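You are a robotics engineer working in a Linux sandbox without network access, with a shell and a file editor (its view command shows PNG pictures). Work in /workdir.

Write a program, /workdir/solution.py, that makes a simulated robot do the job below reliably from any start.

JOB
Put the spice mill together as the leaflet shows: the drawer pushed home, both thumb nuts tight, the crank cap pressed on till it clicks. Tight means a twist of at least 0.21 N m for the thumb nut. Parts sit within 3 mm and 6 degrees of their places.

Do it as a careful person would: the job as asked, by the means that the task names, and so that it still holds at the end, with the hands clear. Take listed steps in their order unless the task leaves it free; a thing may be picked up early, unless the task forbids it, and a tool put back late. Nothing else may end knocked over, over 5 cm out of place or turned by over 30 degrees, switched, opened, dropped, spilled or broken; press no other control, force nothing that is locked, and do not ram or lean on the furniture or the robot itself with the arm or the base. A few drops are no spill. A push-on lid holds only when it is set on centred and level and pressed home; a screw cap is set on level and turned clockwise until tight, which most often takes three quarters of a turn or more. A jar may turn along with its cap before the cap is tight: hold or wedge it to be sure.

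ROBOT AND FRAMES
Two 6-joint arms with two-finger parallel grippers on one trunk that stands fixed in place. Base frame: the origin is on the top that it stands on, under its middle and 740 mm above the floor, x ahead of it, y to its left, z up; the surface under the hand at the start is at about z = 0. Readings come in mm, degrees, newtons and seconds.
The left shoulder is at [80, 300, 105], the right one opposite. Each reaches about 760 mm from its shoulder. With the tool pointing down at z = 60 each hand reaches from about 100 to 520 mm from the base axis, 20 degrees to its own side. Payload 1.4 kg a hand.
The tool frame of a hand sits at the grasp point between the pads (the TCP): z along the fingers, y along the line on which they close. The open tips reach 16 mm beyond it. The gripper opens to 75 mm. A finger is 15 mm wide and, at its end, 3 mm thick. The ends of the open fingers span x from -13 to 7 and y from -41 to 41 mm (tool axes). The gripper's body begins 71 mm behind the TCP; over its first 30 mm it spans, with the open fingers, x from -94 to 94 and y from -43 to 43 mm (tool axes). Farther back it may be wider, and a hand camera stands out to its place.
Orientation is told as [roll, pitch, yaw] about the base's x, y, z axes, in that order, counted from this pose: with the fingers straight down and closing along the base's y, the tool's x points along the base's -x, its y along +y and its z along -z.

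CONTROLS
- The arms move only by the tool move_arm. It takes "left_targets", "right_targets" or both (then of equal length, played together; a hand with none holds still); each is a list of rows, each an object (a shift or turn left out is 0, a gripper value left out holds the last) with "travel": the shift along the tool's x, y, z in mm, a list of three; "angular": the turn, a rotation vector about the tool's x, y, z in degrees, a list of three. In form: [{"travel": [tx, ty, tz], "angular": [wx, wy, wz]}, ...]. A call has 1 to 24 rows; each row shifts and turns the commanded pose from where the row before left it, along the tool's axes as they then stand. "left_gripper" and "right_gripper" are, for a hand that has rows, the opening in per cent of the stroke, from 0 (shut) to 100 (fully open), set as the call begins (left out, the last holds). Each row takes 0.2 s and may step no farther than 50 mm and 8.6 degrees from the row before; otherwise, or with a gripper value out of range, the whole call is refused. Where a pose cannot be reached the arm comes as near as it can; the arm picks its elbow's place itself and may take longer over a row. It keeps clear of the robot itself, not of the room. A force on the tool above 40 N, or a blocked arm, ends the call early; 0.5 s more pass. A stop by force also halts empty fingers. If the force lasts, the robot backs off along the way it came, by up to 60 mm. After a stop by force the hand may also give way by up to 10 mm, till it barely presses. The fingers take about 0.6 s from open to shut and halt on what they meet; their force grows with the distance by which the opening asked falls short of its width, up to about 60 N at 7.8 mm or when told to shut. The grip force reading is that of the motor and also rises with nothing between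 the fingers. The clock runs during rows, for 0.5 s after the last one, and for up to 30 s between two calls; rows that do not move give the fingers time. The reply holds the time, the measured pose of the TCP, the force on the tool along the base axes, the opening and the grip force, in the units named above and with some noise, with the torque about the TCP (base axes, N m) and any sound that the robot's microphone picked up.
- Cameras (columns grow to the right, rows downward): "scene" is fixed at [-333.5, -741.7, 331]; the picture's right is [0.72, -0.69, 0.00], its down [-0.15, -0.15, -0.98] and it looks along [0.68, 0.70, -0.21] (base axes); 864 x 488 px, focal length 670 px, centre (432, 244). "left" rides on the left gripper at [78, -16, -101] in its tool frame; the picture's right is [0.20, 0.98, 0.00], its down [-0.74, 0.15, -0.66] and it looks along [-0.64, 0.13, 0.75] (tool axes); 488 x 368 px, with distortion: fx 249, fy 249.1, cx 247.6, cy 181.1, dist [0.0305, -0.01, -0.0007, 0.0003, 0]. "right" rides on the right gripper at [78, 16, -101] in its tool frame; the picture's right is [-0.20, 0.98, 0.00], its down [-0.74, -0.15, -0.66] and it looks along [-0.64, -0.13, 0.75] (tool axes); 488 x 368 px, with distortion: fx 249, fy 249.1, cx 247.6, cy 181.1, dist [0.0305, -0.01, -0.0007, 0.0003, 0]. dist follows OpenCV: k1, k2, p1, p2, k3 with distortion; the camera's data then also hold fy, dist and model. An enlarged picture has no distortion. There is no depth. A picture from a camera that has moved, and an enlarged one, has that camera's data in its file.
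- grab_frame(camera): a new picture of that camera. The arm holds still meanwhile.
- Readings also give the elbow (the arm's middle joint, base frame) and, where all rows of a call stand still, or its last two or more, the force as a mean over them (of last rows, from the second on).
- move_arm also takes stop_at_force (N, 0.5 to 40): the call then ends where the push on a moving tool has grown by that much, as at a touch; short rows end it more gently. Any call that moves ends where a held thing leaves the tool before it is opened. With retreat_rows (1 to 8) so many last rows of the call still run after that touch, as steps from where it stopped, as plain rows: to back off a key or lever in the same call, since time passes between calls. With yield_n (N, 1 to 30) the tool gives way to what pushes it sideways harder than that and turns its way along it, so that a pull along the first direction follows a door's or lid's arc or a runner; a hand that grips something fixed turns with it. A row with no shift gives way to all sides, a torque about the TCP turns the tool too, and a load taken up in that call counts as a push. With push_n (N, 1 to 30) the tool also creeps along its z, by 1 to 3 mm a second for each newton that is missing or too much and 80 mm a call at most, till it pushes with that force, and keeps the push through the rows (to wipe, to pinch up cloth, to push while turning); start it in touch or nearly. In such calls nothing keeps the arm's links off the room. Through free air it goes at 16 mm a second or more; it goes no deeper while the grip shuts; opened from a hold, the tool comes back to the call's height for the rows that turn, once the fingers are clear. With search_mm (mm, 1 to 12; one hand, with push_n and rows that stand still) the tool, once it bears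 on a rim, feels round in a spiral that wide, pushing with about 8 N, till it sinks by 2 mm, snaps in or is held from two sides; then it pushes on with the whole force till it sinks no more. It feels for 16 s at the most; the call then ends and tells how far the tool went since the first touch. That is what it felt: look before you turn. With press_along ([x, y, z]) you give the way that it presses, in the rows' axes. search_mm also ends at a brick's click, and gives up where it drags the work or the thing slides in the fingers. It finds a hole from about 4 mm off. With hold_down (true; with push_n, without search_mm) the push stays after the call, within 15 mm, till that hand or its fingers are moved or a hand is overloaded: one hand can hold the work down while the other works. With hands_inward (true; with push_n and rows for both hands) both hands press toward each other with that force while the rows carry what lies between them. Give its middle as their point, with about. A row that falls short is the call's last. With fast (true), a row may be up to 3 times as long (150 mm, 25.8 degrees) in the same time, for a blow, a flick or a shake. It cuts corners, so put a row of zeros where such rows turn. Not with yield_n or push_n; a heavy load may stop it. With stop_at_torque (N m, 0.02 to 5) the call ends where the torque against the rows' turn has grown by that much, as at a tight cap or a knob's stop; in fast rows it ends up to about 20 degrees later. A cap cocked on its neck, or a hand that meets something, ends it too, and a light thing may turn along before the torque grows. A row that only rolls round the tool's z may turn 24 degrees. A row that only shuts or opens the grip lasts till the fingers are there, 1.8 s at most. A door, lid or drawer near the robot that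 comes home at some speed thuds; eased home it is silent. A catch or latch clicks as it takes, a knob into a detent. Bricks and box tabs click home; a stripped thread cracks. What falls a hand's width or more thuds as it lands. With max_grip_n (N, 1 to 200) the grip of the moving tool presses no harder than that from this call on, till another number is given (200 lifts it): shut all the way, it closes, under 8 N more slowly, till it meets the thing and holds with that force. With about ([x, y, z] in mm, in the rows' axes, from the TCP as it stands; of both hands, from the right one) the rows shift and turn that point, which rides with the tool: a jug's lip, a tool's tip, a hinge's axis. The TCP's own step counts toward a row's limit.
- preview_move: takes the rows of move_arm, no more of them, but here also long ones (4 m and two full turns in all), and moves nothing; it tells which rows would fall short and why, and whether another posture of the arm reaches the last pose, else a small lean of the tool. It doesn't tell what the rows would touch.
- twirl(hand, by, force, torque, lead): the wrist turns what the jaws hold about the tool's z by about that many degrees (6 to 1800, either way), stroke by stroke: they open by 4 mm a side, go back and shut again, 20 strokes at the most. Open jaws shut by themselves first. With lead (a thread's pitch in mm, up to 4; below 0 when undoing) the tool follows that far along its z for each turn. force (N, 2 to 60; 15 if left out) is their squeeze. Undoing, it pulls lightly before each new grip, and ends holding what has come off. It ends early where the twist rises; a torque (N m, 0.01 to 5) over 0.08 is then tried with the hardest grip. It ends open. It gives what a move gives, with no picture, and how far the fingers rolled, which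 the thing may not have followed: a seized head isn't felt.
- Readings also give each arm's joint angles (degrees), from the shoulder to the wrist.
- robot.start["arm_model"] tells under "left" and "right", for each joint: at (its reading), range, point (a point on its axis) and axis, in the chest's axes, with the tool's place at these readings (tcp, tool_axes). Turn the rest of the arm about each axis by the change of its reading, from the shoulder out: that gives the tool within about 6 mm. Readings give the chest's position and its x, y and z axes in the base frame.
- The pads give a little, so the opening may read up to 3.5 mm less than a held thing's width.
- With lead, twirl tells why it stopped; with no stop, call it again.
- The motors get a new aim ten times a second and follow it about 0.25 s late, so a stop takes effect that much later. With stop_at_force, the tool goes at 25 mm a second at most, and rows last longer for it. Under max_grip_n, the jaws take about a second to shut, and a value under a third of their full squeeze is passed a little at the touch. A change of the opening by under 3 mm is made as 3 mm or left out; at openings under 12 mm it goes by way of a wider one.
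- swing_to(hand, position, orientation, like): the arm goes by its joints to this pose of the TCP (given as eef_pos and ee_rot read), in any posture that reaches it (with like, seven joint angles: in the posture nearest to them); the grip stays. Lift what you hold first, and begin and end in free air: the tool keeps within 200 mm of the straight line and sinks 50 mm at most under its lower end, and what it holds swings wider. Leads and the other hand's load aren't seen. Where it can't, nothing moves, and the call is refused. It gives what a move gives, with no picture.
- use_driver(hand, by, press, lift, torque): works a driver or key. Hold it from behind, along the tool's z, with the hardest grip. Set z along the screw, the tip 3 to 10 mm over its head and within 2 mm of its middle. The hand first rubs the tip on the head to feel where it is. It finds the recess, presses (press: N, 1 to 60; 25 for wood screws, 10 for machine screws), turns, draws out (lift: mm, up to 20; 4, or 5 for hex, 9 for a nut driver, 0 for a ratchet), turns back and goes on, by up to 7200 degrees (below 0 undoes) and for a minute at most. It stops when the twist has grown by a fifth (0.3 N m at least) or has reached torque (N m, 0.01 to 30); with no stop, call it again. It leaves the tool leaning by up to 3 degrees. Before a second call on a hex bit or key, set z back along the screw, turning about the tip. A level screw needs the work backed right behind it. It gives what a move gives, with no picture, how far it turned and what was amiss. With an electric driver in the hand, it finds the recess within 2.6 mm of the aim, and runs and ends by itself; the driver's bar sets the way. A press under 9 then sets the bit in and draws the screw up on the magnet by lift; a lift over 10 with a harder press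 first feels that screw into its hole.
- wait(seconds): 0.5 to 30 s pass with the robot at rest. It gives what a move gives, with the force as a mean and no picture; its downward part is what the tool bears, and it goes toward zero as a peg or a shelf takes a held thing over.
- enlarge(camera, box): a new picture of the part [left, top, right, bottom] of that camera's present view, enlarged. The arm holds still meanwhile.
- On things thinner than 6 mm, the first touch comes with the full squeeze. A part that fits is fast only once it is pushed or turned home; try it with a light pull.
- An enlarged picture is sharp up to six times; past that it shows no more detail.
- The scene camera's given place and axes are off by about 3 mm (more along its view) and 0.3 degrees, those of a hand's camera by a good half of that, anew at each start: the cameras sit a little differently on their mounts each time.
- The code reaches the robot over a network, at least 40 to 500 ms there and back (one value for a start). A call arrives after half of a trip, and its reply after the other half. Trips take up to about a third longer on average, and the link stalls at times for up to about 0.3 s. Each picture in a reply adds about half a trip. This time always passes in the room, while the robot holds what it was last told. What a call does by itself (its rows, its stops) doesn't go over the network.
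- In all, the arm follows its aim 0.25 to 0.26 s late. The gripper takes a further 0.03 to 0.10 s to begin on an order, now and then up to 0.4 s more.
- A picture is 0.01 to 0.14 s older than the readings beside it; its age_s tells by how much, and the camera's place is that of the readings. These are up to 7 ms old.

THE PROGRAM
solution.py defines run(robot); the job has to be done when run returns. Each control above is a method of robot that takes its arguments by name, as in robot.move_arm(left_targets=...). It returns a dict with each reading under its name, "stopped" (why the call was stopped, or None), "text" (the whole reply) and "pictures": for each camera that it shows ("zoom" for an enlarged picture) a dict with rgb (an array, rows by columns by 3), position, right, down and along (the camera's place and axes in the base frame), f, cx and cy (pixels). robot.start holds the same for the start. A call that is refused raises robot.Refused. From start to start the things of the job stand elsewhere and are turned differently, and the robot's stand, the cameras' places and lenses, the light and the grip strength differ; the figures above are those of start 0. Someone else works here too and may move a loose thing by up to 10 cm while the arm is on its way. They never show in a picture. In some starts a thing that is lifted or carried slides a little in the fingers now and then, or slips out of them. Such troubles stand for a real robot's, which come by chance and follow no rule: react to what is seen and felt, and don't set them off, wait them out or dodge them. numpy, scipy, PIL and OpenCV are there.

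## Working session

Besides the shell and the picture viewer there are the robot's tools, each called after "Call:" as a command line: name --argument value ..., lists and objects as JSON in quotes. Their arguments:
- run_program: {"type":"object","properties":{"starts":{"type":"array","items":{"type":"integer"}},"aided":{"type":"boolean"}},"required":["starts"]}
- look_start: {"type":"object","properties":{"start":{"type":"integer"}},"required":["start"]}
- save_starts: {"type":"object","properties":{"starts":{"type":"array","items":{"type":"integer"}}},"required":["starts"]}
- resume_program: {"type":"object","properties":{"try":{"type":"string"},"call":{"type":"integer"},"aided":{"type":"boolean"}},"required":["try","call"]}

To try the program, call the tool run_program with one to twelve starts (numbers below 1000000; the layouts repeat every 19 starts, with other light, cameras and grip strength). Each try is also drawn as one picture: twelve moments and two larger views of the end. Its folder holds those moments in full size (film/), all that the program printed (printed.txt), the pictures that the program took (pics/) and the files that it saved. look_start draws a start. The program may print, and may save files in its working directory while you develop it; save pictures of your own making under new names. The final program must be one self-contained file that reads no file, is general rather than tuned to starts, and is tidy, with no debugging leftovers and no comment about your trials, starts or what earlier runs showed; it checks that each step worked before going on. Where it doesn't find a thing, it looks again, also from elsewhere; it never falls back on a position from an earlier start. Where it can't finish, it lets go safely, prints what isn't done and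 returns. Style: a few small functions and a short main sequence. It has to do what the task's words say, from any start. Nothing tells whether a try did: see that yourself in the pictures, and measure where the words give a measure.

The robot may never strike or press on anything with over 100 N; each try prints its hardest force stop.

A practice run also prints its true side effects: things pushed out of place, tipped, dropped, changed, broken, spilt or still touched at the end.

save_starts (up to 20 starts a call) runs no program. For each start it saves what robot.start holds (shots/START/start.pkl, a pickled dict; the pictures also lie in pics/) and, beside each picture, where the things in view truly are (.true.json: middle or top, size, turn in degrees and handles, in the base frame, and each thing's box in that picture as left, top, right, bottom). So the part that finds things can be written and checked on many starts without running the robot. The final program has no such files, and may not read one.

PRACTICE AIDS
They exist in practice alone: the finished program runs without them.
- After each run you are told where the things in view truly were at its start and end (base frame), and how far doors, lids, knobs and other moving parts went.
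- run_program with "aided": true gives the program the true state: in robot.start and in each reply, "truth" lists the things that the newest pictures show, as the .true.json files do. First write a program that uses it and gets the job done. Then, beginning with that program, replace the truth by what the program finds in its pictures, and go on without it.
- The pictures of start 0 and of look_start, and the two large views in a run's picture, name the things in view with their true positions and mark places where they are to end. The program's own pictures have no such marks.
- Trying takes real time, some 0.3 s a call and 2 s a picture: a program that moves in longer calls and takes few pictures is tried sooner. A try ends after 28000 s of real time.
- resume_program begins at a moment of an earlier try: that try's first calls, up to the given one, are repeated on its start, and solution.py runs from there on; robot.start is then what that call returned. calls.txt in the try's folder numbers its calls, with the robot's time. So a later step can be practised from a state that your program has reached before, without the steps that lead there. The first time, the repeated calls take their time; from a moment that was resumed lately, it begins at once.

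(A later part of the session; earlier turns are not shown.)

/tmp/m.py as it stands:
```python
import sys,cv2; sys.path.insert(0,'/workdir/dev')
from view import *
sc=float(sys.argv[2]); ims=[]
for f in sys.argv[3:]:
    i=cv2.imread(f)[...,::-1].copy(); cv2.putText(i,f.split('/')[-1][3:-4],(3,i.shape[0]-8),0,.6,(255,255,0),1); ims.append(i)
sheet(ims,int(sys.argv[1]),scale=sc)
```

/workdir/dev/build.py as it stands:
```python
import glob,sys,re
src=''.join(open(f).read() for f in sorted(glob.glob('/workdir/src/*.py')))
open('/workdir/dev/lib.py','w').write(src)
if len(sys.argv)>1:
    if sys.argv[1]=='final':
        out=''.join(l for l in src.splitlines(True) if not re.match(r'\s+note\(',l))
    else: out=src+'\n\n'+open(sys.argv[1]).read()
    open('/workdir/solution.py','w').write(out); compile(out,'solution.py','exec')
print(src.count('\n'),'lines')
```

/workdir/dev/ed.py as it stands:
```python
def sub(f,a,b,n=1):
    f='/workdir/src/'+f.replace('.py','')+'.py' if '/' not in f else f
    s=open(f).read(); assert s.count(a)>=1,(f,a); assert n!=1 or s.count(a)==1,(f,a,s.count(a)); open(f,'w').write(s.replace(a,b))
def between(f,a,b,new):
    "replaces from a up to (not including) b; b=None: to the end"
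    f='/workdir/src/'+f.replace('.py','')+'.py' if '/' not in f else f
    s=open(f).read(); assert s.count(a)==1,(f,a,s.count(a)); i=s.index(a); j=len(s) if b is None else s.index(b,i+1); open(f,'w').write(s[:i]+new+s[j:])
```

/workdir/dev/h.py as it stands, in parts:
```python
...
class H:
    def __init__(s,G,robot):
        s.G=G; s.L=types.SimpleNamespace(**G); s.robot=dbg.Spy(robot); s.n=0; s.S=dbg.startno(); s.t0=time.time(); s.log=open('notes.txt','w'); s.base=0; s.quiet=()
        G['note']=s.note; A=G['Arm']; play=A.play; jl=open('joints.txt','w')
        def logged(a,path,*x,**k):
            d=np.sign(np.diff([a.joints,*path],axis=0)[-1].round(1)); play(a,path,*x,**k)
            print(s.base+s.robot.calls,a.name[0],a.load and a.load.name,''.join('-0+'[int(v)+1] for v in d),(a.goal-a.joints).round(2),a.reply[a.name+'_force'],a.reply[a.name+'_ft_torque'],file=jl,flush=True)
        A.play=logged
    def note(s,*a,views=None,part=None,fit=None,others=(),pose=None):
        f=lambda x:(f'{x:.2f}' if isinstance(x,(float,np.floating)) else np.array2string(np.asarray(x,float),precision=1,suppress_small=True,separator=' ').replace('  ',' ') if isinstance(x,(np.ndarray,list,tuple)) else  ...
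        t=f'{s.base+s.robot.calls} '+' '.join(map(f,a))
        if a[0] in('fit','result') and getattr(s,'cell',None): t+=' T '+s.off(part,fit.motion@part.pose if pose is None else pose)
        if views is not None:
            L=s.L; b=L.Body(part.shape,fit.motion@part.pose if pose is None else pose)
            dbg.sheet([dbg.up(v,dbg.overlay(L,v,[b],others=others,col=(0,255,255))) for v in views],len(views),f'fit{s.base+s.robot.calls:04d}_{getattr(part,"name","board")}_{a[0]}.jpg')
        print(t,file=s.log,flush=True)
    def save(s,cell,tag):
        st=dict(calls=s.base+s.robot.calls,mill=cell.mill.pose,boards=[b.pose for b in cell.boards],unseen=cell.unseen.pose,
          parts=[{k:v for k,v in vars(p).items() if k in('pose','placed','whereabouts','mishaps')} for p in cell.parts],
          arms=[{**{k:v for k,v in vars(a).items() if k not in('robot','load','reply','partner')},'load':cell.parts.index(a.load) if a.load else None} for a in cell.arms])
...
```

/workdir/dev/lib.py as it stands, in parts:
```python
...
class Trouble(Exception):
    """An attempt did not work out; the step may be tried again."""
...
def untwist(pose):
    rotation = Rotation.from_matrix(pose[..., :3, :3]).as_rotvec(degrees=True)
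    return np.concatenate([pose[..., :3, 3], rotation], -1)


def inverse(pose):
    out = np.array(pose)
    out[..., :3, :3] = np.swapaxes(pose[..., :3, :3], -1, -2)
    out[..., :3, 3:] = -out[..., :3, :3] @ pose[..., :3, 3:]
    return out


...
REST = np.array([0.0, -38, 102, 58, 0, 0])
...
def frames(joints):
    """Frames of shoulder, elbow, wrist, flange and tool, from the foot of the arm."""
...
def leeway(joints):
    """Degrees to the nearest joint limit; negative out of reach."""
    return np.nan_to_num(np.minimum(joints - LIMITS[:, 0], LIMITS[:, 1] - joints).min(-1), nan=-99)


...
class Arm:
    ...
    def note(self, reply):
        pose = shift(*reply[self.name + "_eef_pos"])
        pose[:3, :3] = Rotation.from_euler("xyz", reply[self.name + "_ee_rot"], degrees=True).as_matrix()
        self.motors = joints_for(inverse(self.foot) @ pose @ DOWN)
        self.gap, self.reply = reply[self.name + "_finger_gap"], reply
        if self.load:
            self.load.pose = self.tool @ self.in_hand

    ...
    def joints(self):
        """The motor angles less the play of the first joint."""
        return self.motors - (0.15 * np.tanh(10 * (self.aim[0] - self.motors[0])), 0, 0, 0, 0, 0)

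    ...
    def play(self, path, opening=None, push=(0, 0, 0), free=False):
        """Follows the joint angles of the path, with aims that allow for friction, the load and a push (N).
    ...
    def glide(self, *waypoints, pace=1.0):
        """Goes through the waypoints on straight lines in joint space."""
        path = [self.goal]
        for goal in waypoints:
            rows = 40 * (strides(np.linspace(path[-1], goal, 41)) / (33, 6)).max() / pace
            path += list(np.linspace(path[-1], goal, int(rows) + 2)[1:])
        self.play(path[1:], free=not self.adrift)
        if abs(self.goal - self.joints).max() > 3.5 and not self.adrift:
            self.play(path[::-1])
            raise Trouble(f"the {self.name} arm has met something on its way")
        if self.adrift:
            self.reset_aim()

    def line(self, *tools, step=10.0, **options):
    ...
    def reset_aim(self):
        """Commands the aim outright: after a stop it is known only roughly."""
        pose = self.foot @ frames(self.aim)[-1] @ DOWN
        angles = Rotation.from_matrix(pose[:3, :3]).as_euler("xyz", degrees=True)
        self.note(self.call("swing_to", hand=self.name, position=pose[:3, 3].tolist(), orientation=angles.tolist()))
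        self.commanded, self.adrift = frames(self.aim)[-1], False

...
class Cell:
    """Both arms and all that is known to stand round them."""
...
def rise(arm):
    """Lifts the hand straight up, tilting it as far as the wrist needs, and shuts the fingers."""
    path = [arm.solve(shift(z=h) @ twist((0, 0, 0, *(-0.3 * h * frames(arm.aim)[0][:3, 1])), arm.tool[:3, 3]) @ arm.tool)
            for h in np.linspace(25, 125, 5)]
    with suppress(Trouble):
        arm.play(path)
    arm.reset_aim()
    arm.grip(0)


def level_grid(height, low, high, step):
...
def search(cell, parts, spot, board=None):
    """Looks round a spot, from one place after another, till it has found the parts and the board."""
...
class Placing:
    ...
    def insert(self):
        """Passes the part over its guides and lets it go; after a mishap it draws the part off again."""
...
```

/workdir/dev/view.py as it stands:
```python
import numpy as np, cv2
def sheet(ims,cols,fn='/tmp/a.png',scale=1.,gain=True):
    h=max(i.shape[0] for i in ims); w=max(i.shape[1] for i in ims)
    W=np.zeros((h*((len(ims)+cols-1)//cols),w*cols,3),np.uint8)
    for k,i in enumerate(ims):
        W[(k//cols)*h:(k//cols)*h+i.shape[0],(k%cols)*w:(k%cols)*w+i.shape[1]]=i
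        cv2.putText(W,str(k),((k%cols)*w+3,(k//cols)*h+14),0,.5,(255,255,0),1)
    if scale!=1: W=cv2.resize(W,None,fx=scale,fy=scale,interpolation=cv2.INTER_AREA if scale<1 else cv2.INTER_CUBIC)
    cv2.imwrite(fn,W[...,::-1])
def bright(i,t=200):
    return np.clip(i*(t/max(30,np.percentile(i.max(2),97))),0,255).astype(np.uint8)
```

```bash
cd /workdir/runs/053_start19; awk '$1<270 && $2=="r"' joints.txt | cut -c1-100; grep -n swing_to texts.txt | cut -c1-40; cat ../../dev/dbg.py | head -60
```

```text
4 r None 0-+-00 [-0.2   0.02  0.43 -0.32 -0.01 -0.04] [2.0, 0.8, 1.5] [0.0, 0.03, 0.01]
7 r None --+--+ [ 0.02  0.15  0.4  -0.15  0.07 -0.08] [0.5, 1.2, 0.7] [0.04, 0.05, -0.05]
29 r None ++-++- [ 0.24 -0.02 -0.6   0.22 -0.2  -0.07] [-0.8, -1.4, -3.4] [0.01, -0.05, 0.02]
31 r None +0+0-- [ 0.25  0.57 -0.11  0.32 -0.55 -0.41] [0.6, -0.4, 0.2] [0.03, 0.02, 0.02]
33 r None --+-++ [-0.2   0.1   0.23 -0.3   0.25  0.13] [-0.5, 0.7, 1.5] [-0.04, 0.01, -0.04]
35 r None -+-+++ [-0.06 -0.08 -0.28 -0.12  0.17 -0.03] [-2.5, 1.2, -1.6] [-0.01, -0.04, -0.01]
37 r None ++-+-+ [-0.08 -0.23 -0.01 -0.11  0.29 -0.01] [-1.6, -1.3, -3.3] [0.0, -0.02, 0.01]
39 r None +-+--- [-0.06 -0.09  0.24 -0.17 -0.04  0.02] [1.3, 0.8, 2.6] [-0.01, 0.01, 0.02]
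41 r None ++-+-+ [-0.14 -0.09 -0.02 -0.1  -0.06  0.2 ] [0.1, -1.8, -1.2] [0.03, 0.02, -0.02]
43 r None --+-++ [-0.1   0.11 -0.35  0.36 -0.01 -0.25] [-0.8, -0.1, -0.1] [-0.01, -0.01, 0.02]
46 r None --+-+- [-0.26  0.27 -0.19 -0.07  0.18  0.11] [0.5, 0.3, 1.4] [0.01, 0.04, -0.01]
80 r None +++++- [-0.29 -0.2   0.29  0.03  0.08  0.7 ] [0.8, -0.4, 1.2] [-0.05, -0.03, 0.02]
93 r None --++0+ [-0.86  0.24 -0.01 -0.    0.26  1.09] [0.0, -0.9, 1.5] [0.02, -0.02, 0.0]
95 r None ++-0-+ [-0.07 -0.06 -0.03  0.1   0.33 -0.44] [-1.8, -0.9, -2.2] [0.02, -0.03, 0.02]
97 r None +-+--- [ 0.13 -0.22  0.05  0.13 -0.01 -0.19] [1.8, 0.3, 1.8] [-0.03, 0.06, 0.03]
99 r None -+---- [ 0.5   0.17  0.07  0.03 -0.25 -0.21] [-0.4, 0.2, -0.5] [0.02, 0.02, 0.0]
101 r None +-+0-+ [ 0.06 -0.15 -0.04 -0.08 -0.15 -0.06] [1.3, 0.4, 0.7] [-0.03, -0.05, -0.02]
103 r None +-+-++ [ 0.68 -0.12  0.13 -0.07 -0.84 -0.98] [0.4, 0.3, 1.0] [0.0, 0.0, -0.03]
107 r None --+--- [-0.23  0.27 -0.23  0.07  0.45  0.57] [0.2, 0.0, 1.8] [-0.01, 0.0, 0.06]
109 r None ++-+-+ [-0.19 -0.03  0.17 -0.43 -0.26  0.32] [-1.1, -2.0, -2.1] [0.06, 0.0, 0.01]
111 r None --++-- [ 0.19 -0.24  0.06 -0.07 -0.22  0.1 ] [-0.1, 0.3, 0.5] [0.07, 0.03, 0.01]
116 r None -+-0++ [ 0.19  0.27 -0.58  0.36  0.22  0.06] [-1.9, 0.7, -0.9] [-0.02, -0.01, 0.01]
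118 r None --+0+- [ 0.08 -0.33  0.02  0.01  0.07 -0.07] [1.8, -1.0, 0.8] [-0.04, 0.07, 0.0]
120 r None --+--- [ 0.79  0.07  0.14 -0.31 -0.19 -0.3 ] [0.5, 0.0, 2.0] [0.0, 0.09, 0.03]
157 r None +++-++ [-0.97  0.47 -1.2   0.65 -0.12  0.45] [-1.7, 0.3, -0.1] [-0.03, 0.0, 0.02]
161 r None ++-+-- [-0.57  0.37 -1.16  0.48 -0.44  0.05] [-2.9, -1.2, -0.4] [0.06, -0.04, -0.01]
173 r None --+--- [-0.17 -0.03  0.78 -1.04 -0.08 -0.69] [0.3, 0.4, 0.4] [0.02, 0.03, 0.03]
192 r None +++-++ [-1.07 -0.31  0.16 -0.29 -0.09  0.9 ] [-0.2, -0.9, 0.7] [-0.04, -0.02, 0.0]
193 r None -++-++ [-1.01  0.    0.26 -0.75 -0.28  0.29] [0.2, -0.5, -0.1] [-0.05, 0.0, -0.03]
195 r None -+--++ [-0.83  0.24  0.07 -0.57  0.15  0.31] [-0.5, -1.0, 0.8] [-0.05, 0.01, 0.01]
197 r None -+--0+ [-0.28 -0.04  0.08 -0.1  -0.01 -0.04] [-1.0, -0.2, -0.4] [0.01, 0.0, -0.02]
198 r None -0+-00 [-0.32  0.06 -0.04  0.05  0.05  0.6 ] [-0.1, 1.8, 1.1] [-0.02, -0.01, 0.05]
199 r None -+00++ [-0.27 -0.02  0.02 -0.05  0.12 -0.03] [-0.8, -1.5, -0.3] [0.02, 0.03, -0.01]
201 r drawer -+--++ [-0.59  0.34 -0.08 -0.3   0.09  0.52] [-4.5, -2.9, 1.5] [0.0, -0.16, -0.21]
202 r None 000000 [-0.37  0.04  0.14 -0.45  0.14  0.32] [0.5, -0.2, 0.6] [0.06, -0.05, 0.03]
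203 r None +--+-- [-0.87  0.6   0.34 -0.8   0.53  1.18] [0.9, 0.3, -1.4] [0.03, -0.04, 0.06]
207 r None -+---- [ 0.93 -0.89  0.6   0.1   0.03 -0.36] [0.2, 0.3, -1.6] [0.0, 0.03, 0.02]
2:2 swing_to {'hand': 'left', 'position'
5:5 swing_to {'hand': 'right', 'position
137:137 swing_to {'hand': 'left', 'posit
223:223 swing_to {'hand': 'left', 'posit
913:913 swing_to {'hand': 'right', 'posi
import numpy as np, cv2, pickle, time
from view import *
np.set_printoptions(precision=2,suppress=True,linewidth=170)
def overlay(L,view,bodies,scale=1,others=(),col=(255,0,255),im=None):
    if im is None:
        im=bright(view.rgb); im=cv2.resize(im,None,fx=scale,fy=scale,interpolation=cv2.INTER_CUBIC)
    for b in bodies:
        i=view.edges(b.shape,b.pose,[o for o in list(bodies)+list(others) if o is not b])
        if len(i):
            for u in (view.project(L.apply(b.pose,b.shape.points[i]))+.5)*scale-.5: 
                x,y=int(round(u[0])),int(round(u[1]))
                if 0<=x<im.shape[1] and 0<=y<im.shape[0]: im[y,x]=col
    return im
def up(view,im):
    return np.ascontiguousarray(im[::-1,::-1]) if view.pose[2,1]>0 else im
def label(im,t):
    im=np.ascontiguousarray(im); cv2.putText(im,t,(3,im.shape[0]-6),0,.45,(255,255,0),1); return im
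MILLXY={s:((337.5 if s<2 else 387.5),y) for s,y in enumerate([10,110,110,-40,10,110,10,10,-190,-190,-190,60,60,-90,-40,110,110,10,110])}
def startno():
    import os
    return int(os.getcwd().split('start')[-1].split('_')[0])
class Spy:
    "forwards calls, keeps the newest truth"
    def __init__(s,robot): s.r=robot; s.start=robot.start; s.Refused=robot.Refused; s.truth=[]; s.calls=0; s.texts=open('texts.txt','w'); s.take(robot.start)
    def take(s,rep):
        new=[t for t in rep.get('truth',[]) if 'size' in t]
        for t in new:
            same=[o for o in s.truth if o['name']==t['name']]
            two=t['name'] in('thumb nut','black pillar')
            if same and (not two or len(same)==2 or min(np.linalg.norm(np.subtract(o['centre'],t['centre'])) for o in same)<5):
                s.truth.remove(min(same,key=lambda o:np.linalg.norm(np.subtract(o['centre'],t['centre']))))
            s.truth.append(t)
    def __getattr__(s,n):
        f=getattr(s.r,n)
        def g(**k):
            r=f(**k); s.calls+=1; s.take(r); s.texts.write(f'{s.calls} {n} '+str({a:b for a,b in k.items() if 'targets' not in a})+' '+r['text'].replace('\n',' | ')+'\n'); s.texts.flush(); return r
        return g
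def to_mine(L,cell):
    x,y=MILLXY[startno()%19]
    return cell.mill.pose@L.inverse(L.shift(x,y))
```

```bash
cd /workdir/runs; python3 - <<'E'
import re,numpy as np
for d in ('051_start36','052_start30','052_start19','053_start19','053_start20'):
    for arm in 'lr':
        rows=[]
        for l in open(d+'/joints.txt'):
            w=l.split()
            if w[1]==arm:
                e=np.array(re.search(r'\[(.*?)\]',l).group(1).split(),float); rows.append((int(w[0]),np.linalg.norm(e[:3]),np.linalg.norm(e[3:])))
        rows=np.array(rows); out=[]
        for a in range(0,1000,60):
            m=(rows[:,0]>=a)&(rows[:,0]<a+60)
            if m.any(): out.append(f'{a}:{np.percentile(rows[m,1],80):.1f}/{np.percentile(rows[m,2],80):.1f}')
        print(d,arm,' '.join(out))
E
ls /workdir/runs/053_start19 | grep -v fit | head -40; head -c 1500 /workdir/runs/053_start19/calls.txt
```

```text
051_start36 l 0:0.6/0.6 60:0.5/0.6 120:0.7/0.6 180:0.4/0.5 240:0.5/0.4 300:0.5/0.4 360:0.5/0.5 420:0.5/0.7 480:0.7/0.5
051_start36 r 0:0.6/0.5 60:0.5/0.6 120:0.5/0.8 180:0.6/0.9 240:0.8/0.8 300:0.5/0.5 360:0.4/0.5 420:0.5/0.4 480:0.5/0.5
052_start30 l 0:0.8/0.7 60:1.1/1.0 120:0.8/0.9 180:0.6/0.5 240:0.6/0.6 300:0.6/0.7 360:1.3/0.7 420:1.6/1.3 480:0.8/0.4 540:1.4/0.8 600:0.5/0.5
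052_start30 r 0:0.8/0.8 60:0.9/0.7 120:0.5/0.6 180:0.8/0.6 240:1.2/1.2 300:0.5/0.6 360:0.7/0.5 420:0.5/0.5 480:0.6/0.6 540:0.8/0.7 600:1.0/1.4
052_start19 l 0:0.5/0.6 60:0.4/0.6 120:0.4/0.5 180:0.5/0.4 240:0.4/0.4 300:0.5/0.5 360:0.4/0.4 420:0.5/0.5 480:0.5/0.5
052_start19 r 0:0.4/0.5 60:0.4/0.4 120:0.4/0.6 180:0.4/0.3 240:0.6/0.9 300:0.5/0.5 360:0.5/0.5 420:0.7/0.6 480:0.7/0.5
053_start19 l 0:0.5/0.5 60:0.4/0.6 120:0.4/0.4 180:0.6/0.6 240:0.4/0.4 300:0.6/0.5 360:0.5/0.5 420:0.4/0.7 480:0.5/0.5 540:0.5/0.4 600:0.7/0.7 660:0.6/0.5 720:0.7/0.6 780:0.4/0.9 840:0.5/0.5 900:1.1/1.3 960:0.8/0.6
053_start19 r 0:0.5/0.4 60:0.6/0.7 120:1.5/1.0 180:1.1/0.9 240:2.2/1.2 300:1.2/2.2 360:2.1/1.9 420:0.9/1.4 480:0.9/1.2 540:1.1/1.6 600:1.0/1.6 660:2.2/1.6 720:1.5/1.1 780:2.5/3.2 840:1.4/2.1 900:1.1/0.5 960:0.5/0.5
053_start20 l 0:0.6/0.5 60:0.7/0.5 120:0.6/0.6 180:0.4/0.4 240:0.6/0.5 300:1.0/0.8 360:0.6/0.7 420:0.5/0.5 480:0.5/0.5 540:0.5/0.4
053_start20 r 0:0.7/0.4 60:0.6/0.5 120:0.7/0.6 180:0.6/0.6 240:0.4/0.6 300:0.6/0.4 360:0.6/0.5 420:0.4/0.6 480:0.6/0.5 540:0.6/0.5
calls.txt
film
film.png
joints.txt
notes.txt
pics
printed.txt
solution.py
state_end.pkl
state_prep.pkl
state_s0.pkl
state_s1.pkl
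state_s10.pkl
state_s14.pkl
state_s15.pkl
state_s16.pkl
state_s17.pkl
state_s18.pkl
state_s19.pkl
state_s2.pkl
state_s20.pkl
state_s3.pkl
state_s4.pkl
state_s5.pkl
state_s6.pkl
state_s7.pkl
state_s8.pkl
state_s9.pkl
texts.txt
truth.pkl
1 2.3 s move_arm
2 3.2 s swing_to
3 4.8 s move_arm
4 7.1 s move_arm
5 8.0 s swing_to
6 9.5 s move_arm
7 12.0 s move_arm
8 15.0 s move_arm
9 15.2 s grab_frame
10 17.8 s move_arm
11 18.0 s enlarge
12 22.2 s move_arm
13 22.5 s enlarge
14 28.5 s move_arm
15 30.0 s move_arm
16 30.2 s enlarge
17 35.0 s move_arm
18 35.2 s enlarge
19 40.0 s move_arm
20 40.2 s enlarge
21 45.3 s move_arm
22 45.5 s enlarge
23 50.7 s move_arm
24 50.9 s enlarge
25 54.1 s move_arm
26 54.3 s enlarge
27 60.2 s move_arm
28 61.5 s move_arm
29 65.2 s move_arm
30 65.5 s enlarge
31 69.1 s move_arm
32 69.3 s enlarge
33 73.8 s move_arm
34 74.0 s enlarge
35 79.3 s move_arm
36 79.5 s enlarge
37 82.4 s move_arm
38 82.6 s enlarge
39 85.5 s move_arm
40 85.7 s enlarge
41 90.2 s move_arm
42 90.4 s enlarge
43 92.9 s move_arm
44 93.1 s enlarge
45 99.5 s move_arm
46 103.0 s move_arm
47 107.0 s move_arm
48 107.2 s grab_frame
49 110.2 s move_arm
50 110.4 s grab_frame
51 112.8 s enlarge
52 117.5 s enlarge
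53 120.2 s enlarge
54 127.9 s enlarge
55 128.9 s enlarge
56 129.8 s enlarge
57 133.4 s move_arm
58 133.6 s enlarge
59 138.7 s move_arm
60 138.9 s enlarge
61 143.1 s move_arm
62 143.3 s enlarge
63 150.8 s move_arm
64 151.0 s enlarge
65 157.9 s move_arm
66 158.1 s grab_frame
67 168.5 s enlarge
68 169.3 s enlarge
69 170.2 s enlarge
70 173.0 s move_arm
71 173.2 s enlarge
72 177.4 s move_arm
73 177.6 s grab_frame
74 183.5 s move_arm
75 183.7 s grab_frame
76 187.2 s enlarge
77 192.0 s move_arm
78 192.2 s enlarge
79 198.4 s move_arm
```

```bash
cd /workdir; cat > dev/t17.py <<'E'
def run(robot):
    cell=Cell(robot)
    for a in cell.arms: rise(a)
    a=cell.arms[0]; cell.unseen.pose=None; a.glide(a.rest); a.reset_aim()
    r=robot.preview_move(left_targets=[{"travel":[1.234,0,0],"angular":[0.123,0.456,0.789]}]); print(r['text'][:600])
    for val in (0.02,0.04,0.07,0.124,1.024):
        sgn=1
        q0=a.motors.copy()
        n=4
        for k in range(n):
            rows=[{"travel":[0,0,0],"angular":[0,0,val]}]*24 if val<1 else [{"travel":[0,0,0],"angular":[0,0,v]} for v in (val,val,-2*val)*8]
            a.note(robot.move_arm(left_targets=rows))
        q1=a.motors.copy(); a.reset_aim()
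        print(val,'expected',round(val*24*n,2),'got',(q1-q0).round(2),'back',(a.motors-q0).round(2))
E
python3 dev/build.py dev/t17.py
```

```text
1990 lines
```

Call:
run_program --starts '[19]' --aided true

```text
start 19: the program ran to its end; ended at 128 s after 34 calls; force stops 0; side effects: none; picture: runs/054_start19/film.png
truly, at the start (base frame, mm): spice drawer middle [300.0, 372.0, 35.0], turned 169.0 degrees; brass bush middle [233.0, 240.0, 22.0], turned -90.0 degrees; burr shaft middle [426.0, 266.0, 78.0], turned -151.0 degrees; ring burr middle [422.0, 388.0, 31.0], turned -109.0 degrees; copper hopper middle [312.0, 236.0, 36.0], turned -38.0 degrees; black pillar middle [402.0, -310.0, 48.0], turned -89.0 degrees; black pillar middle [402.0, -370.0, 48.0], turned -89.0 degrees; bridge bar middle [201.0, -263.0, 24.0], turned -89.0 degrees; white spacer middle [362.0, -148.0, 9.0], turned -163.0 degrees; red grind ring middle [179.0, -377.0, 17.0], turned -174.0 degrees; mill crank middle [336.0, -251.0, 41.0], turned -89.0 degrees; thumb nut middle [314.0, -173.0, 19.0], turned 163.0 degrees; thumb nut middle [305.0, -379.0, 19.0], turned -165.0 degrees; red crank cap middle [377.0, -223.0, 21.0], turned -68.0 degrees; cream burr board middle [323.0, 310.0, 14.0], turned -90.0 degrees; cream parts board middle [301.0, -291.0, 13.0], turned -89.0 degrees
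truly, at the end (base frame, mm): spice drawer middle [300.0, 372.0, 35.0], turned 169.0 degrees; brass bush middle [233.0, 240.0, 22.0], turned -90.0 degrees; burr shaft middle [426.0, 266.0, 78.0], turned -151.0 degrees; ring burr middle [422.0, 388.0, 31.0], turned -109.0 degrees; copper hopper middle [312.0, 236.0, 36.0], turned -38.0 degrees; black pillar middle [402.0, -310.0, 48.0], turned -89.0 degrees; black pillar middle [402.0, -370.0, 48.0], turned -89.0 degrees; bridge bar middle [201.0, -263.0, 24.0], turned -89.0 degrees; white spacer middle [362.0, -148.0, 9.0], turned -163.0 degrees; red grind ring middle [179.0, -377.0, 17.0], turned -174.0 degrees; mill crank middle [336.0, -251.0, 41.0], turned -89.0 degrees; thumb nut middle [314.0, -173.0, 19.0], turned 163.0 degrees; thumb nut middle [305.0, -379.0, 19.0], turned -165.0 degrees; red crank cap middle [377.0, -223.0, 21.0], turned -68.0 degrees; cream parts board middle [301.0, -291.0, 13.0], turned -89.0 degrees; green staff t-shirt middle [585.0, -364.0, 46.0], its own corners (two of the hem, then the upper outer ends) [[486.0, -321.0, 2.0], [518.0, -340.0, 2.0], [487.0, -403.0, 31.0], [489.0, -390.0, 4.0]], the middle of its top edge [643.0, -385.0, 78.0], 12% lying open
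every row is in reach
0.02 expected 1.92 got [-0.1  -0.2   0.34 -0.19  0.34 -1.21] back [-0.02 -0.24  0.41 -0.28  0.39 -0.25]
0.04 expected 3.84 got [-0.71  0.01  0.04  0.05  0.6  -2.79] back [-0.01  0.04  0.14 -0.09  0.04 -0.1 ]
0.07 expected 6.72 got [-1.75 -0.11  0.07 -0.03  1.54 -4.59] back [-0.03 -0.02  0.    0.02 -0.06 -0.03]
0.124 expected 11.9 got [-3.51 -0.2   0.15 -0.08  2.77 -8.35] back [-0.17 -0.12  0.12 -0.11  0.39 -0.07]
1.024 expected 98.3 got [ 0.4   0.03 -0.08 -0.04 -0.52  0.42] back [ 0.42  0.12 -0.18  0.08 -0.52  0.35]
```

```bash
cd /workdir; python3 - <<'E'
import sys; sys.path.insert(0,'dev')
from lib import *
q0=REST+(25,0,0,0,0,0)
for e,d in ((1.92,[-0.1,-0.2,0.34,-0.19,0.34,-1.21]),(3.84,[-0.71,0.01,0.04,0.05,0.6,-2.79]),(6.72,[-1.75,-0.11,0.07,-0.03,1.54,-4.59]),(11.9,[-3.51,-0.2,0.15,-0.08,2.77,-8.35]),(0,[0.4,0.03,-0.08,-0.04,-0.52,0.42])):
    print(e,untwist(inverse(frames(q0)[-1])@frames(q0+d)[-1]).round(2))
E
sed -n 1,60p src/10_geometry.py
```

```text
1.92 [ 0.84  1.51  0.3  -0.26 -0.05  1.26]
3.84 [0.38 1.01 0.14 0.   0.1  3.17]
6.72 [-0.08  0.92 -0.33 -0.06 -0.08  5.52]
11.9 [-0.45  0.24 -0.55  0.2  -0.19 10.2 ]
0 [-0.58 -0.21 -0.1   0.18 -0.09 -0.63]
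"""Puts the spice mill together with two arms and their hand cameras.

The arms are calibrated on the mill body, the parts are found by fitting their models to picture
edges, and each part is then picked, measured in the hand, lined up, put in place and checked.
Units are mm and degrees; poses are 4 x 4 matrices in the base frame, often stacked in arrays.
"""
from collections import namedtuple
from contextlib import suppress
from copy import copy
from functools import cached_property
from itertools import islice, product

import cv2
import numpy as np
from numpy.lib.stride_tricks import sliding_window_view
from scipy.optimize import least_squares
from scipy.spatial import ConvexHull
from scipy.spatial.transform import Rotation

X, Y, Z = 0, 1, 2
UP = np.array([0.0, 0.0, 1.0])
RANDOM = np.random.default_rng(0)


class Trouble(Exception):
    """An attempt did not work out; the step may be tried again."""


# ---------------------------------------------------------------- geometry

def shift(x=0.0, y=0.0, z=0.0):
    x, y, z = np.broadcast_arrays(x, y, z)
    pose = np.tile(np.eye(4), x.shape + (1, 1))
    pose[..., :3, 3] = np.stack([x, y, z], -1)
    return pose


def turn(axis, degrees):
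    angle = np.radians(degrees)
    pose = np.tile(np.eye(4), np.shape(angle) + (1, 1))
    i, j = (axis + 1) % 3, (axis + 2) % 3
    pose[..., i, i] = pose[..., j, j] = np.cos(angle)
    pose[..., j, i], pose[..., i, j] = np.sin(angle), -np.sin(angle)
    return pose


def twist(motion, centre=(0, 0, 0)):
    """The pose that turns about centre by the rotation vector motion[3:] and shifts by motion[:3]."""
    pose = np.eye(4)
    pose[:3, :3] = Rotation.from_rotvec(motion[3:], degrees=True).as_matrix()
    pose[:3, 3] = np.add(motion[:3], centre) - pose[:3, :3] @ centre
    return pose


def untwist(pose):
    rotation = Rotation.from_matrix(pose[..., :3, :3]).as_rotvec(degrees=True)
    return np.concatenate([pose[..., :3, 3], rotation], -1)


def inverse(pose):
```

```bash
cd /workdir; python3 - <<'E'
import sys; sys.path.insert(0,'dev')
from ed import *
sub('40_arm','''        if abs(self.goal - self.joints).max() > 3.5 and not self.adrift:
            self.play(path[::-1])
            raise Trouble(f"the {self.name} arm has met something on its way")
        if self.adrift:
            self.reset_aim()
''','''        with suppress(Trouble):
            self.reset_aim()
        if abs(self.goal - self.joints).max() > 3.5:
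            self.play(path[::-1])
            raise Trouble(f"the {self.name} arm has met something on its way")
''')
sub('40_arm','''"""Commands the aim outright: after a stop it is known only roughly."""''','''"""Commands the aim outright, since relative rows drift, and after a stop it is known only roughly."""''')
sub('/workdir/dev/h.py','''        A.play=logged
''','''        A.play=logged
        send,reset=A.send,A.reset_aim; rl=open('resets.txt','w')
        def sent(a,aims,*x,**k):
            a.__dict__.setdefault('hist',[]).extend(np.array(aims)); send(a,aims,*x,**k)
        def reset2(a):
            q=a.motors.copy(); h=np.array(a.__dict__.pop('hist',[a.aim])); t=time.time()
            try: reset(a)
            except Exception as e: print('REFUSED',e,file=rl); raise
            P=s.L.frames(h)[-1][:,:3,3]
            print(s.base+s.robot.calls,a.name[0],round(abs(a.motors-q).max(),2),(a.motors-q).round(1),len(h),'lee',s.L.leeway(h).min().round(1),h.min(0).round(),h.max(0).round(),P.min(0).round(),P.max(0).round(),round(time.time()-t,1),file=rl,flush=True)
        A.send,A.reset_aim=sent,reset2
''')
E
sed -n '/saved s0/,/saved s1 /p' runs/053_start20/notes.txt | cut -c1-150 | head -30; awk '$1>=130 && $1<=145' runs/053_start20/joints.txt
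```

```text
125 == saved s0 cpu 86 real 261 clock 272.70
125 pick drawer left 28.08 [ 0.2 0.7 -0.7] -0.74
131 fit drawer 5 [43.8] [ 0.4 0.8 1.5 -0.3 -0.3 0. ] T [4 2 1] 0/0
133 fit drawer 1 [68.] [ 0.5 0.8 0.3 0.7 -0.2 0. ] T [4 3 2] 1/0
135 at grasp [-0. -0.7 -0.4 0.1 -0.1 0. ] [-2.4 -0. 44.4]
136 gripped 16.80 17.40 49.80 [-0.1 -0.6 -0.3 0.1 -0.1 -0. ]
138 fit drawer 1 [74.4] [-0.6 0.2 0.6 0.3 -0.1 0.6] T [4 3 2] 1/0
138 place 8.21 0
138 TROUBLE drawer the left arm finds no clear way 
140 fit drawer 1 [75.9] [ 0.2 0.1 0.3 0.2 -0.4 0.2] T [4 1 3] 13/12
140 place 8.21 0
143 fit drawer 1 [65.8] [ 0.2 0.1 -0.3 0.1 0.2 -0. ] T [1 1 0] 0/1
143 place 8.21 0
149 slides [0.7 0.6 0.7] [-0.2 0.9 -0.7] [ 0.8 -0.  0.1] [ 0.4 -0.2 -0.3]
149 mill 0.53 [-0.  0.2 -0.  0.  0. -0.2]
149 anchor 0.61 [ 0.  0. -0.1 -0.  0.  0. ]
149 anchor 0.52 [-0.1 -0.4 -0.1 0. -0.  0. ]
149 anchor 0.54 [-0.  0.1 0.  0.  0. -0. ]
149 fit drawer 1 [62.8 56.2 52.2] [-1.4 -0.4 0.3 0.1 0.3 -0.3] T [ 0 -1  1] 0/1
149 miss [-7.7 -3.4 0.7] [0. 0.] [-0.  0.1 -0.4]
151 lined [-1.9 0.  0.7]
152 hop 0 87 [ 6.4 -1.  0.5] [-1. -1.8 -0.2]
153 seated [ 0.6 -0.4 0.9] [-3.9 1.3 0.3]
157 slides [0.7 0.7] [-0.1 -0.1 -0.3] [ 0.3 -0.1 -0.2]
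157 mill 0.50 [-0.1 0.  0. -0. -0. -0.1]
157 anchor 0.57 [ 0.  0.  0.3 -0.1 -0.1 0. ]
157 anchor 0.53 [-0.  0.  0.2 0. -0.  0. ]
157 result drawer [58.4 68. ] [-0.2 0.3 -0.5 -0.2 0.3 0.2] T [ 1 -1  0] 0/0
157 TRUE drawer [-1  1 -1] t0 y0 mill [321.0, 110.0] -90.0
157 == saved s1 cpu 102 real 336 clock 358.50
130 l None +-+--- [ 0.07 -0.16  0.13  0.    0.15  0.08] [0.0, -0.7, -0.1] [0.0, 0.02, 0.03]
132 l None +++--- [ 0.23 -0.41  0.1  -0.11  0.11 -0.13] [-0.3, -1.4, 1.1] [0.01, 0.01, 0.02]
134 l None --+-+- [ 0.4  -0.25  0.11 -0.48 -0.19 -0.35] [1.0, 0.0, 0.2] [-0.01, -0.02, 0.0]
135 l None +-+--- [ 0.16  0.    0.04  0.04 -0.04 -0.03] [1.1, -0.7, 0.3] [-0.02, -0.01, 0.03]
137 l drawer 0--+00 [-0.18  0.11  0.1  -0.08  0.18  0.25] [-0.3, -0.1, -2.4] [-0.05, -0.03, 0.0]
139 l drawer +--+-- [ 0.12 -0.12  0.74 -0.32 -0.03 -0.14] [1.3, -0.5, -2.3] [0.0, -0.04, 0.03]
142 l drawer -++-++ [ 0.67 -0.4  -0.14  0.5  -0.   -0.43] [0.8, 0.8, 0.1] [0.05, 0.08, -0.02]
144 r None +++-++ [ 0.05  0.41 -0.72  0.61 -0.05  0.14] [0.6, -1.0, 0.9] [-0.05, 0.01, 0.01]
145 l drawer +++-0- [ 0.15 -0.2   0.12  0.12 -0.01 -0.15] [-1.2, -0.4, 1.3] [0.0, 0.0, 0.0]
```

```bash
cd /workdir/runs/053_start19; awk '$1>=712 && $1<=812' notes.txt | cut -c1-150 | grep -v -E "slides|anchor|mill"; python3 /tmp/m.py 4 0.8 fit072[0-9]* fit075[0-7]* fit078[0-6]* fit077[3-9]*
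```

```text
712 gripped 16.30 18.00 55.10 [ 1.8 -4.1 1.6 0.7 0.7 -0.1]
714 fit spacer 1 [55.9] [ 0.6 -1.7 0.6 0.  0. -0. ] T [ 0  1 -1] 90/90
714 place -inf 0
714 place -inf 0
714 hand over spacer [331.4 23.5 251.8] [-0.  0.6 -0.8] 16.96
722 fit spacer 1 [50.7] [ 0.1 0. -0.3 0.1 0.  0.1] T [-1  0  0] 110/70
722 pick spacer left 16.96 [ 1. -0.2 -0.1] -0.56
726 fit spacer 1 [52.6] [ 0.5 -0.8 -1.2 -0.3 -0.2 -0.2] T [ 0 -1 -1] 71/70
728 fit spacer 5 [36.5] [ 0.3 -1.9 2.7 5. -0. -0. ] T [-8 -1  2] 68/72
728 TROUBLE spacer the spacer is not where it was 
737 fit spacer 1 [52.7] [-0.7 0.6 -0.6 -0.1 -0.1 0.2] T [ 0 -1 -1] 73/107
737 place 0.19 0
741 fit spacer 1 [48.] [0.7 0.1 0.3 0. 0.3 0. ] T [1 0 0] 2/179
741 place -inf 0
741 hand over spacer [276.8 -8.6 260. ] [-0.1 0.7 -0.7] 17.03
750 fit spacer 1 [51.9] [ 0.2 0.4 -0.3 0. -0.  0. ] T [ 1 -1  0] 80/100
750 pick spacer left 17.03 [ 0.9 -0.3 -0.4] 0.67
755 fit spacer 5 [44.5] [ 0.3 1.2 0.3 0.  0. -0.1] T [ 1  0 -1] 100/100
757 fit spacer 5 [25.2] [ 3.3 -0.6 3.5 5. -0.1 -0.1] T [-5  1  4] 101/102
757 TROUBLE spacer the spacer is not where it was 
767 fit spacer 1 [51.2] [ 0.1 0.3 -0.3 -0.1 0.2 0.3] T [ 1 -1  0] 74/106
767 place -inf 0
767 place -inf 0
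767 hand over spacer [263.4 -55.4 210. ] [ 0.3 0.8 -0.5] 18.75
773 fit spacer 1 [57.9] [-0.2 -0.1 0.3 0.1 -0.  0.2] T [1 0 1] 114/66
773 pick spacer left 18.75 [ 0.9 -0.4 0.1] -0.81
777 fit spacer 1 [52.5] [ 0.7 1.8 -1.3 -0.4 -0.1 -0.4] T [2 2 0] 66/66
779 fit spacer 5 [45.6] [-1. -5.2 1.6 0.  5.  0. ] T [-6  0  2] 63/67
785 at grasp [ 2.1 3.7 -0.9 -0.7 0.1 0.8] [ 8.6 0. 21.2]
786 gripped 11.80 18.00 22.00 [-1.5 3.8 1. -1.1 -0.6 -0.7]
786 TROUBLE spacer the spacer is not between the fingers 
796 fit spacer 1 [48.3] [ 0.4 0.3 -0.2 0.1 -0. -0.1] T [ 0  0 -1] 58/123
796 place -inf 0
796 place -inf 0
796 hand over spacer [275.2 -66.1 295.1] [ 0.5 0.9 -0.1] 19.34
800 fit spacer 1 [48.3] [-0.1 -0.1 0.1 -0. -0.  0. ] T [ 2 -1  1] 112/68
800 pick spacer left 19.34 [ 0.8 -0.5 0.2] -0.96
804 fit spacer 1 [61.9] [-0.2 0.4 -2.5 -0.2 -0.2 -0.2] T [ 2 -1 -1] 68/68
806 fit spacer 1 [65.1] [ 0.3 -0. -0.3 -0.  0. -0.2] T [ 1  0 -1] 68/68
808 at grasp [ 0.4 -0.4 -0.1 0.1 0.1 0. ] [ 8.6 -0. 21.2]
809 gripped 16.70 18.00 55.50 [ 0.1 0. -0.1 -0.  0.1 0.1]
812 fit spacer 1 [62.3] [ 0.7 -0.5 -0.2 0.8 0.3 0.9] T [ 1  0 -1] 68/68
812 place 7.21 0[ WARN:0@0.049] global loadsave.cpp:275 findDecoder imread_('fit078[0-6]*'): can't open/read file: check file path/integrity
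Traceback (most recent call last):
  File "/tmp/m.py", line 5, in <module>
    i=cv2.imread(f)[...,::-1].copy(); cv2.putText(i,f.split('/')[-1][3:-4],(3,i.shape[0]-8),0,.6,(255,255,0),1); ims.append(i)
      ~~~~~~~~~~~~~^^^^^^^^^^
TypeError: 'NoneType' object is not subscriptable
```

View /tmp/a.png

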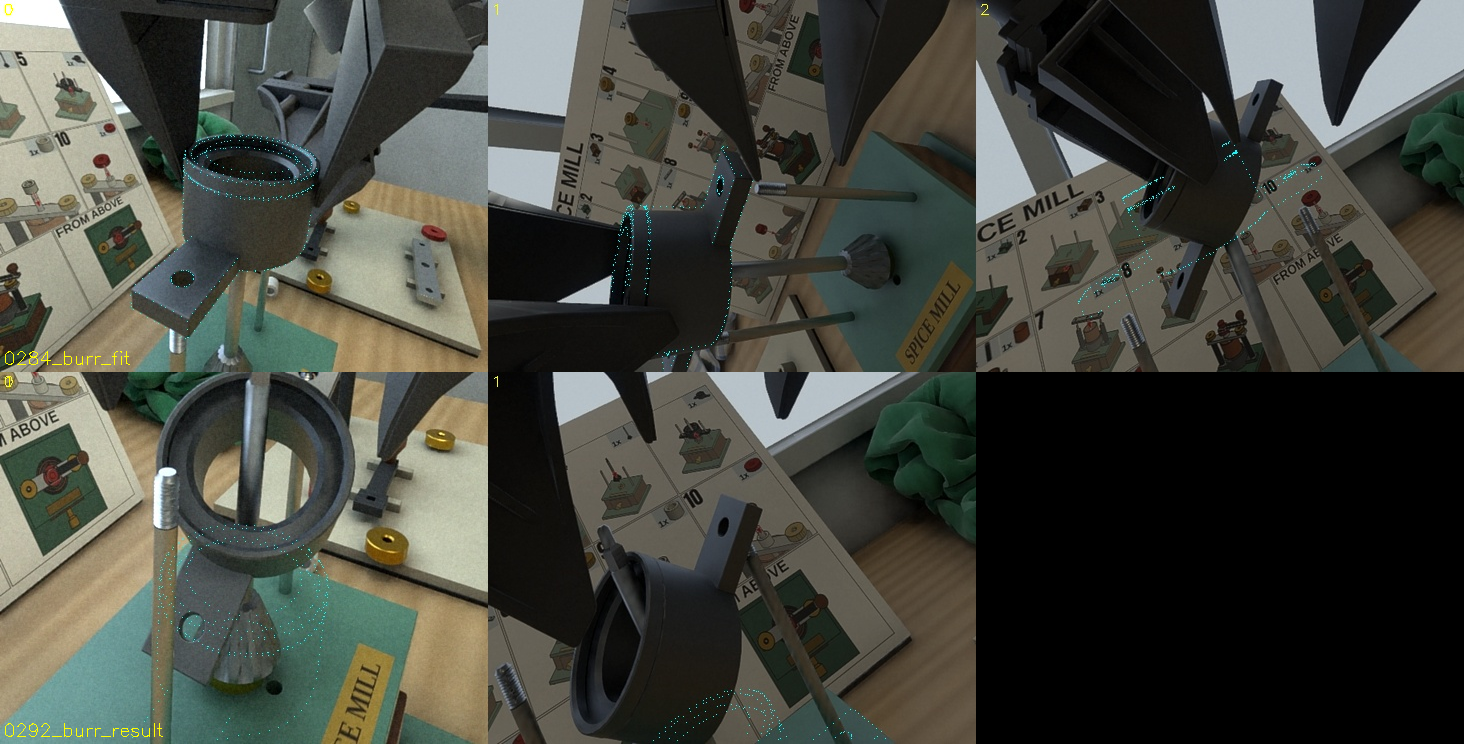

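```bash
cd /workdir/runs/053_start19; python3 /tmp/m.py 3 0.9 fit0726* fit0728* fit0755* fit0757* fit0777* fit0779*; awk '$1>=722 && $1<=790 && $2=="l"' joints.txt | cut -c1-120
```

```text
724 l None -++-++ [ 0.4  -0.59 -0.13  0.62 -0.23  0.21] [0.0, 1.1, -0.4] [0.01, 0.0, 0.0]
725 l None ++---- [-0.05 -0.1   0.15 -0.32  0.45  0.04] [-0.3, -0.1, -1.1] [0.03, -0.01, 0.03]
727 l None ++---- [ 0.24  0.25  0.13 -0.93  0.26  0.34] [-3.6, 1.2, 0.8] [0.06, -0.01, 0.0]
729 l None 000000 [-0.03  0.   -0.    0.    0.02  0.  ] [-1.3, 0.2, 0.1] [-0.06, -0.02, 0.02]
730 l None --++++ [-0.37 -0.12 -0.39 -0.25  0.04 -0.07] [0.4, 0.0, -1.6] [0.02, -0.04, 0.0]
731 l None +--+-- [ 0.24  0.12  0.35 -0.17 -0.34 -0.15] [-0.7, -0.9, -1.3] [0.0, -0.06, 0.0]
733 l None -+-+-- [-0.07 -0.2   0.37 -0.25 -0.12 -0.11] [-1.9, 0.6, -2.8] [-0.03, -0.03, 0.01]
738 l None +-+-++ [-0.22  0.29 -0.22  0.32  0.15  0.03] [0.5, 0.4, 1.2] [-0.04, 0.02, -0.07]
753 l None -++-+- [-0.34 -0.14 -0.09  0.32  0.17  0.09] [-0.4, -0.8, 1.4] [0.05, 0.02, 0.04]
754 l None +-+--- [-0.13  0.16  0.02  0.2   0.01  0.32] [-1.1, -1.0, 1.4] [0.06, -0.03, 0.03]
756 l None +++--- [ 0.27  0.52 -0.18 -0.06 -0.2   0.04] [-3.0, 0.7, 1.3] [0.03, -0.05, 0.0]
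758 l None 000000 [ 0.14 -0.11  0.18 -0.16 -0.17 -0.27] [-1.0, 0.7, 0.9] [-0.01, -0.01, -0.02]
759 l None ---+++ [-0.15 -0.65  0.09 -0.07  0.03 -0.14] [0.9, 0.6, -1.0] [0.01, 0.0, -0.04]
761 l None +--+-+ [ 0.07  0.02 -0.21  0.2   0.32  0.2 ] [0.3, -1.9, -2.3] [0.0, -0.04, 0.05]
763 l None -++--+ [-0.02 -0.48  0.45 -0.36 -0.13  0.19] [0.6, -0.5, 1.0] [0.02, 0.02, 0.02]
768 l None +--++- [-0.61 -0.12  0.25 -0.03  0.19 -0.13] [-0.1, -1.0, -1.6] [0.02, -0.04, 0.05]
775 l None -++-+- [ 0.15  0.1   0.04 -0.58 -0.33 -0.18] [0.7, -0.6, 0.8] [0.01, -0.03, -0.02]
776 l None ++---+ [ 0.1  -0.07  0.01  0.84  0.18 -0.21] [-0.6, -0.4, -0.3] [-0.04, -0.02, 0.05]
778 l None ++-0-+ [ 0.21  0.18 -0.61  0.11  0.23 -0.21] [-2.2, 3.2, 0.4] [0.01, 0.01, 0.02]
780 l None +--+++ [ 0.02 -0.17 -0.29 -0.6  -0.93  0.33] [-3.0, 3.5, -2.2] [-0.02, -0.05, -0.06]
781 l None 0----+ [ 0.22 -0.22 -0.26 -0.58 -1.03  0.34] [-1.4, 3.9, -1.4] [-0.04, 0.03, -0.03]
782 l None +----+ [-0.11 -0.05 -0.28 -0.64 -0.63  0.39] [-2.4, 3.1, -1.6] [0.04, 0.0, 0.01]
783 l None -----+ [-0.12 -0.16 -0.27 -0.53 -0.62  0.3 ] [-0.7, 4.5, -1.0] [0.01, 0.0, -0.01]
784 l None -----+ [-0.01 -0.05 -0.22 -0.58 -0.65  0.19] [0.2, 2.8, -1.5] [0.08, -0.02, 0.03]
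785 l None 00---+ [ 0.22 -0.08 -0.17 -0.59 -0.73  0.19] [-0.6, 3.7, -2.1] [0.0, -0.03, -0.06]
787 l None 000000 [-0.1   0.16 -0.11  0.15  0.54 -0.16] [-1.0, 1.0, -0.3] [0.05, -0.02, 0.02]
788 l None --++++ [-0.32 -0.3  -0.01  0.42  0.46 -0.38] [1.5, -1.5, 0.3] [-0.01, 0.04, -0.03]
789 l None +--+-- [ 0.34  0.2   0.76  0.24  0.75 -0.15] [0.4, -0.4, -2.7] [0.02, -0.05, -0.01]
```

View /tmp/a.png

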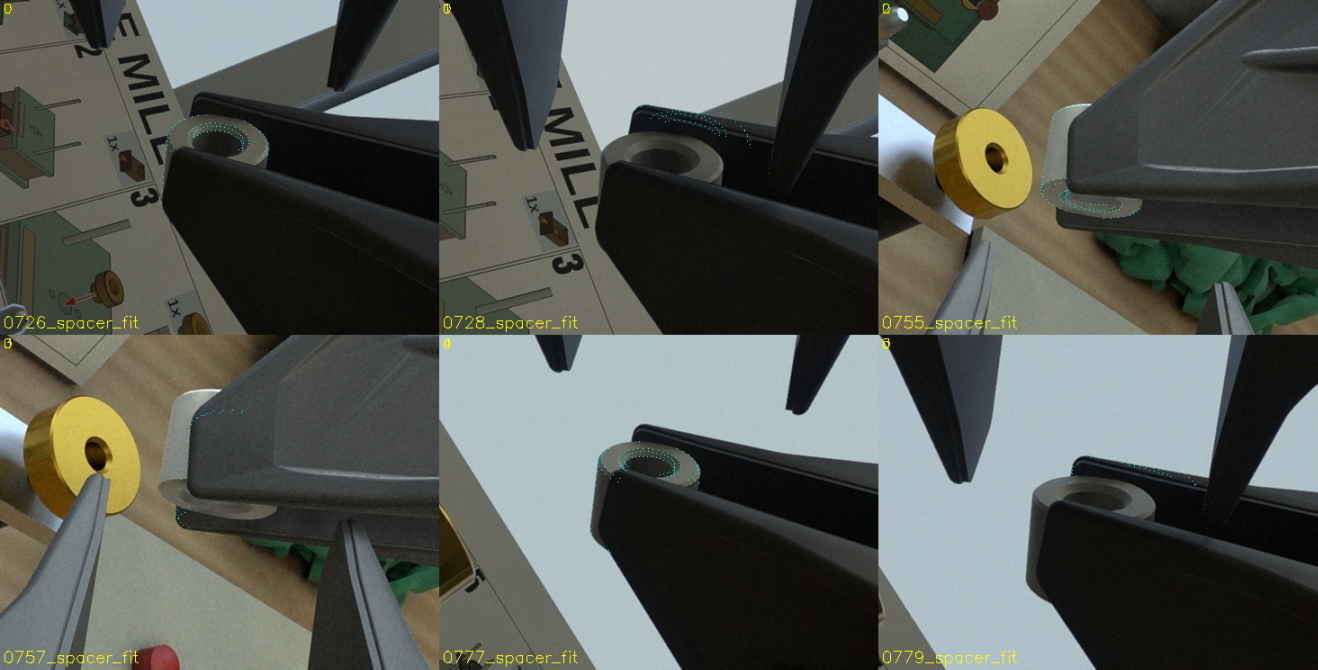

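```bash
cd /workdir/runs; python3 - <<'E'
import re,numpy as np,glob
for d in sorted(glob.glob('04[89]_*')+glob.glob('05[0-3]_*')):
    rows=[]
    try: L=open(d+'/joints.txt').readlines()
    except: continue
    for l in L:
        w=l.split(); b=re.findall(r'\[(.*?)\]',l)
        rows.append((int(w[0]),w[2],round(np.linalg.norm(np.array(b[1].split(','),float)),1)))
    print(d,len(rows),[r for r in rows if r[2]>6.5 and r[1] in('None',)][:14], [r for r in rows if r[2]>7.5 and r[1] not in('None','cap')][:8])
E
```

```text
048_start4 205 [] [(211, 'burr', np.float64(7.6))]
048_start8 478 [] []
049_start22 368 [] []
049_start29 570 [(529, 'None', np.float64(6.7)), (537, 'None', np.float64(7.8)), (542, 'None', np.float64(8.2)), (543, 'None', np.float64(6.8))] [(191, 'shaft', np.float64(11.2))]
051_start30 139 [] []
051_start36 298 [] []
052_start19 270 [] [(288, 'burr', np.float64(14.3))]
052_start30 355 [] []
053_start19 606 [(674, 'None', np.float64(16.5)), (676, 'None', np.float64(18.0)), (677, 'None', np.float64(18.4)), (678, 'None', np.float64(19.7)), (679, 'None', np.float64(18.0)), (680, 'None', np.float64(18.3)), (681, 'None', np.float64(18.7)), (683, 'None', np.float64(7.3)), (837, 'None', np.float64(7.2))] []
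053_start20 318 [] []
```

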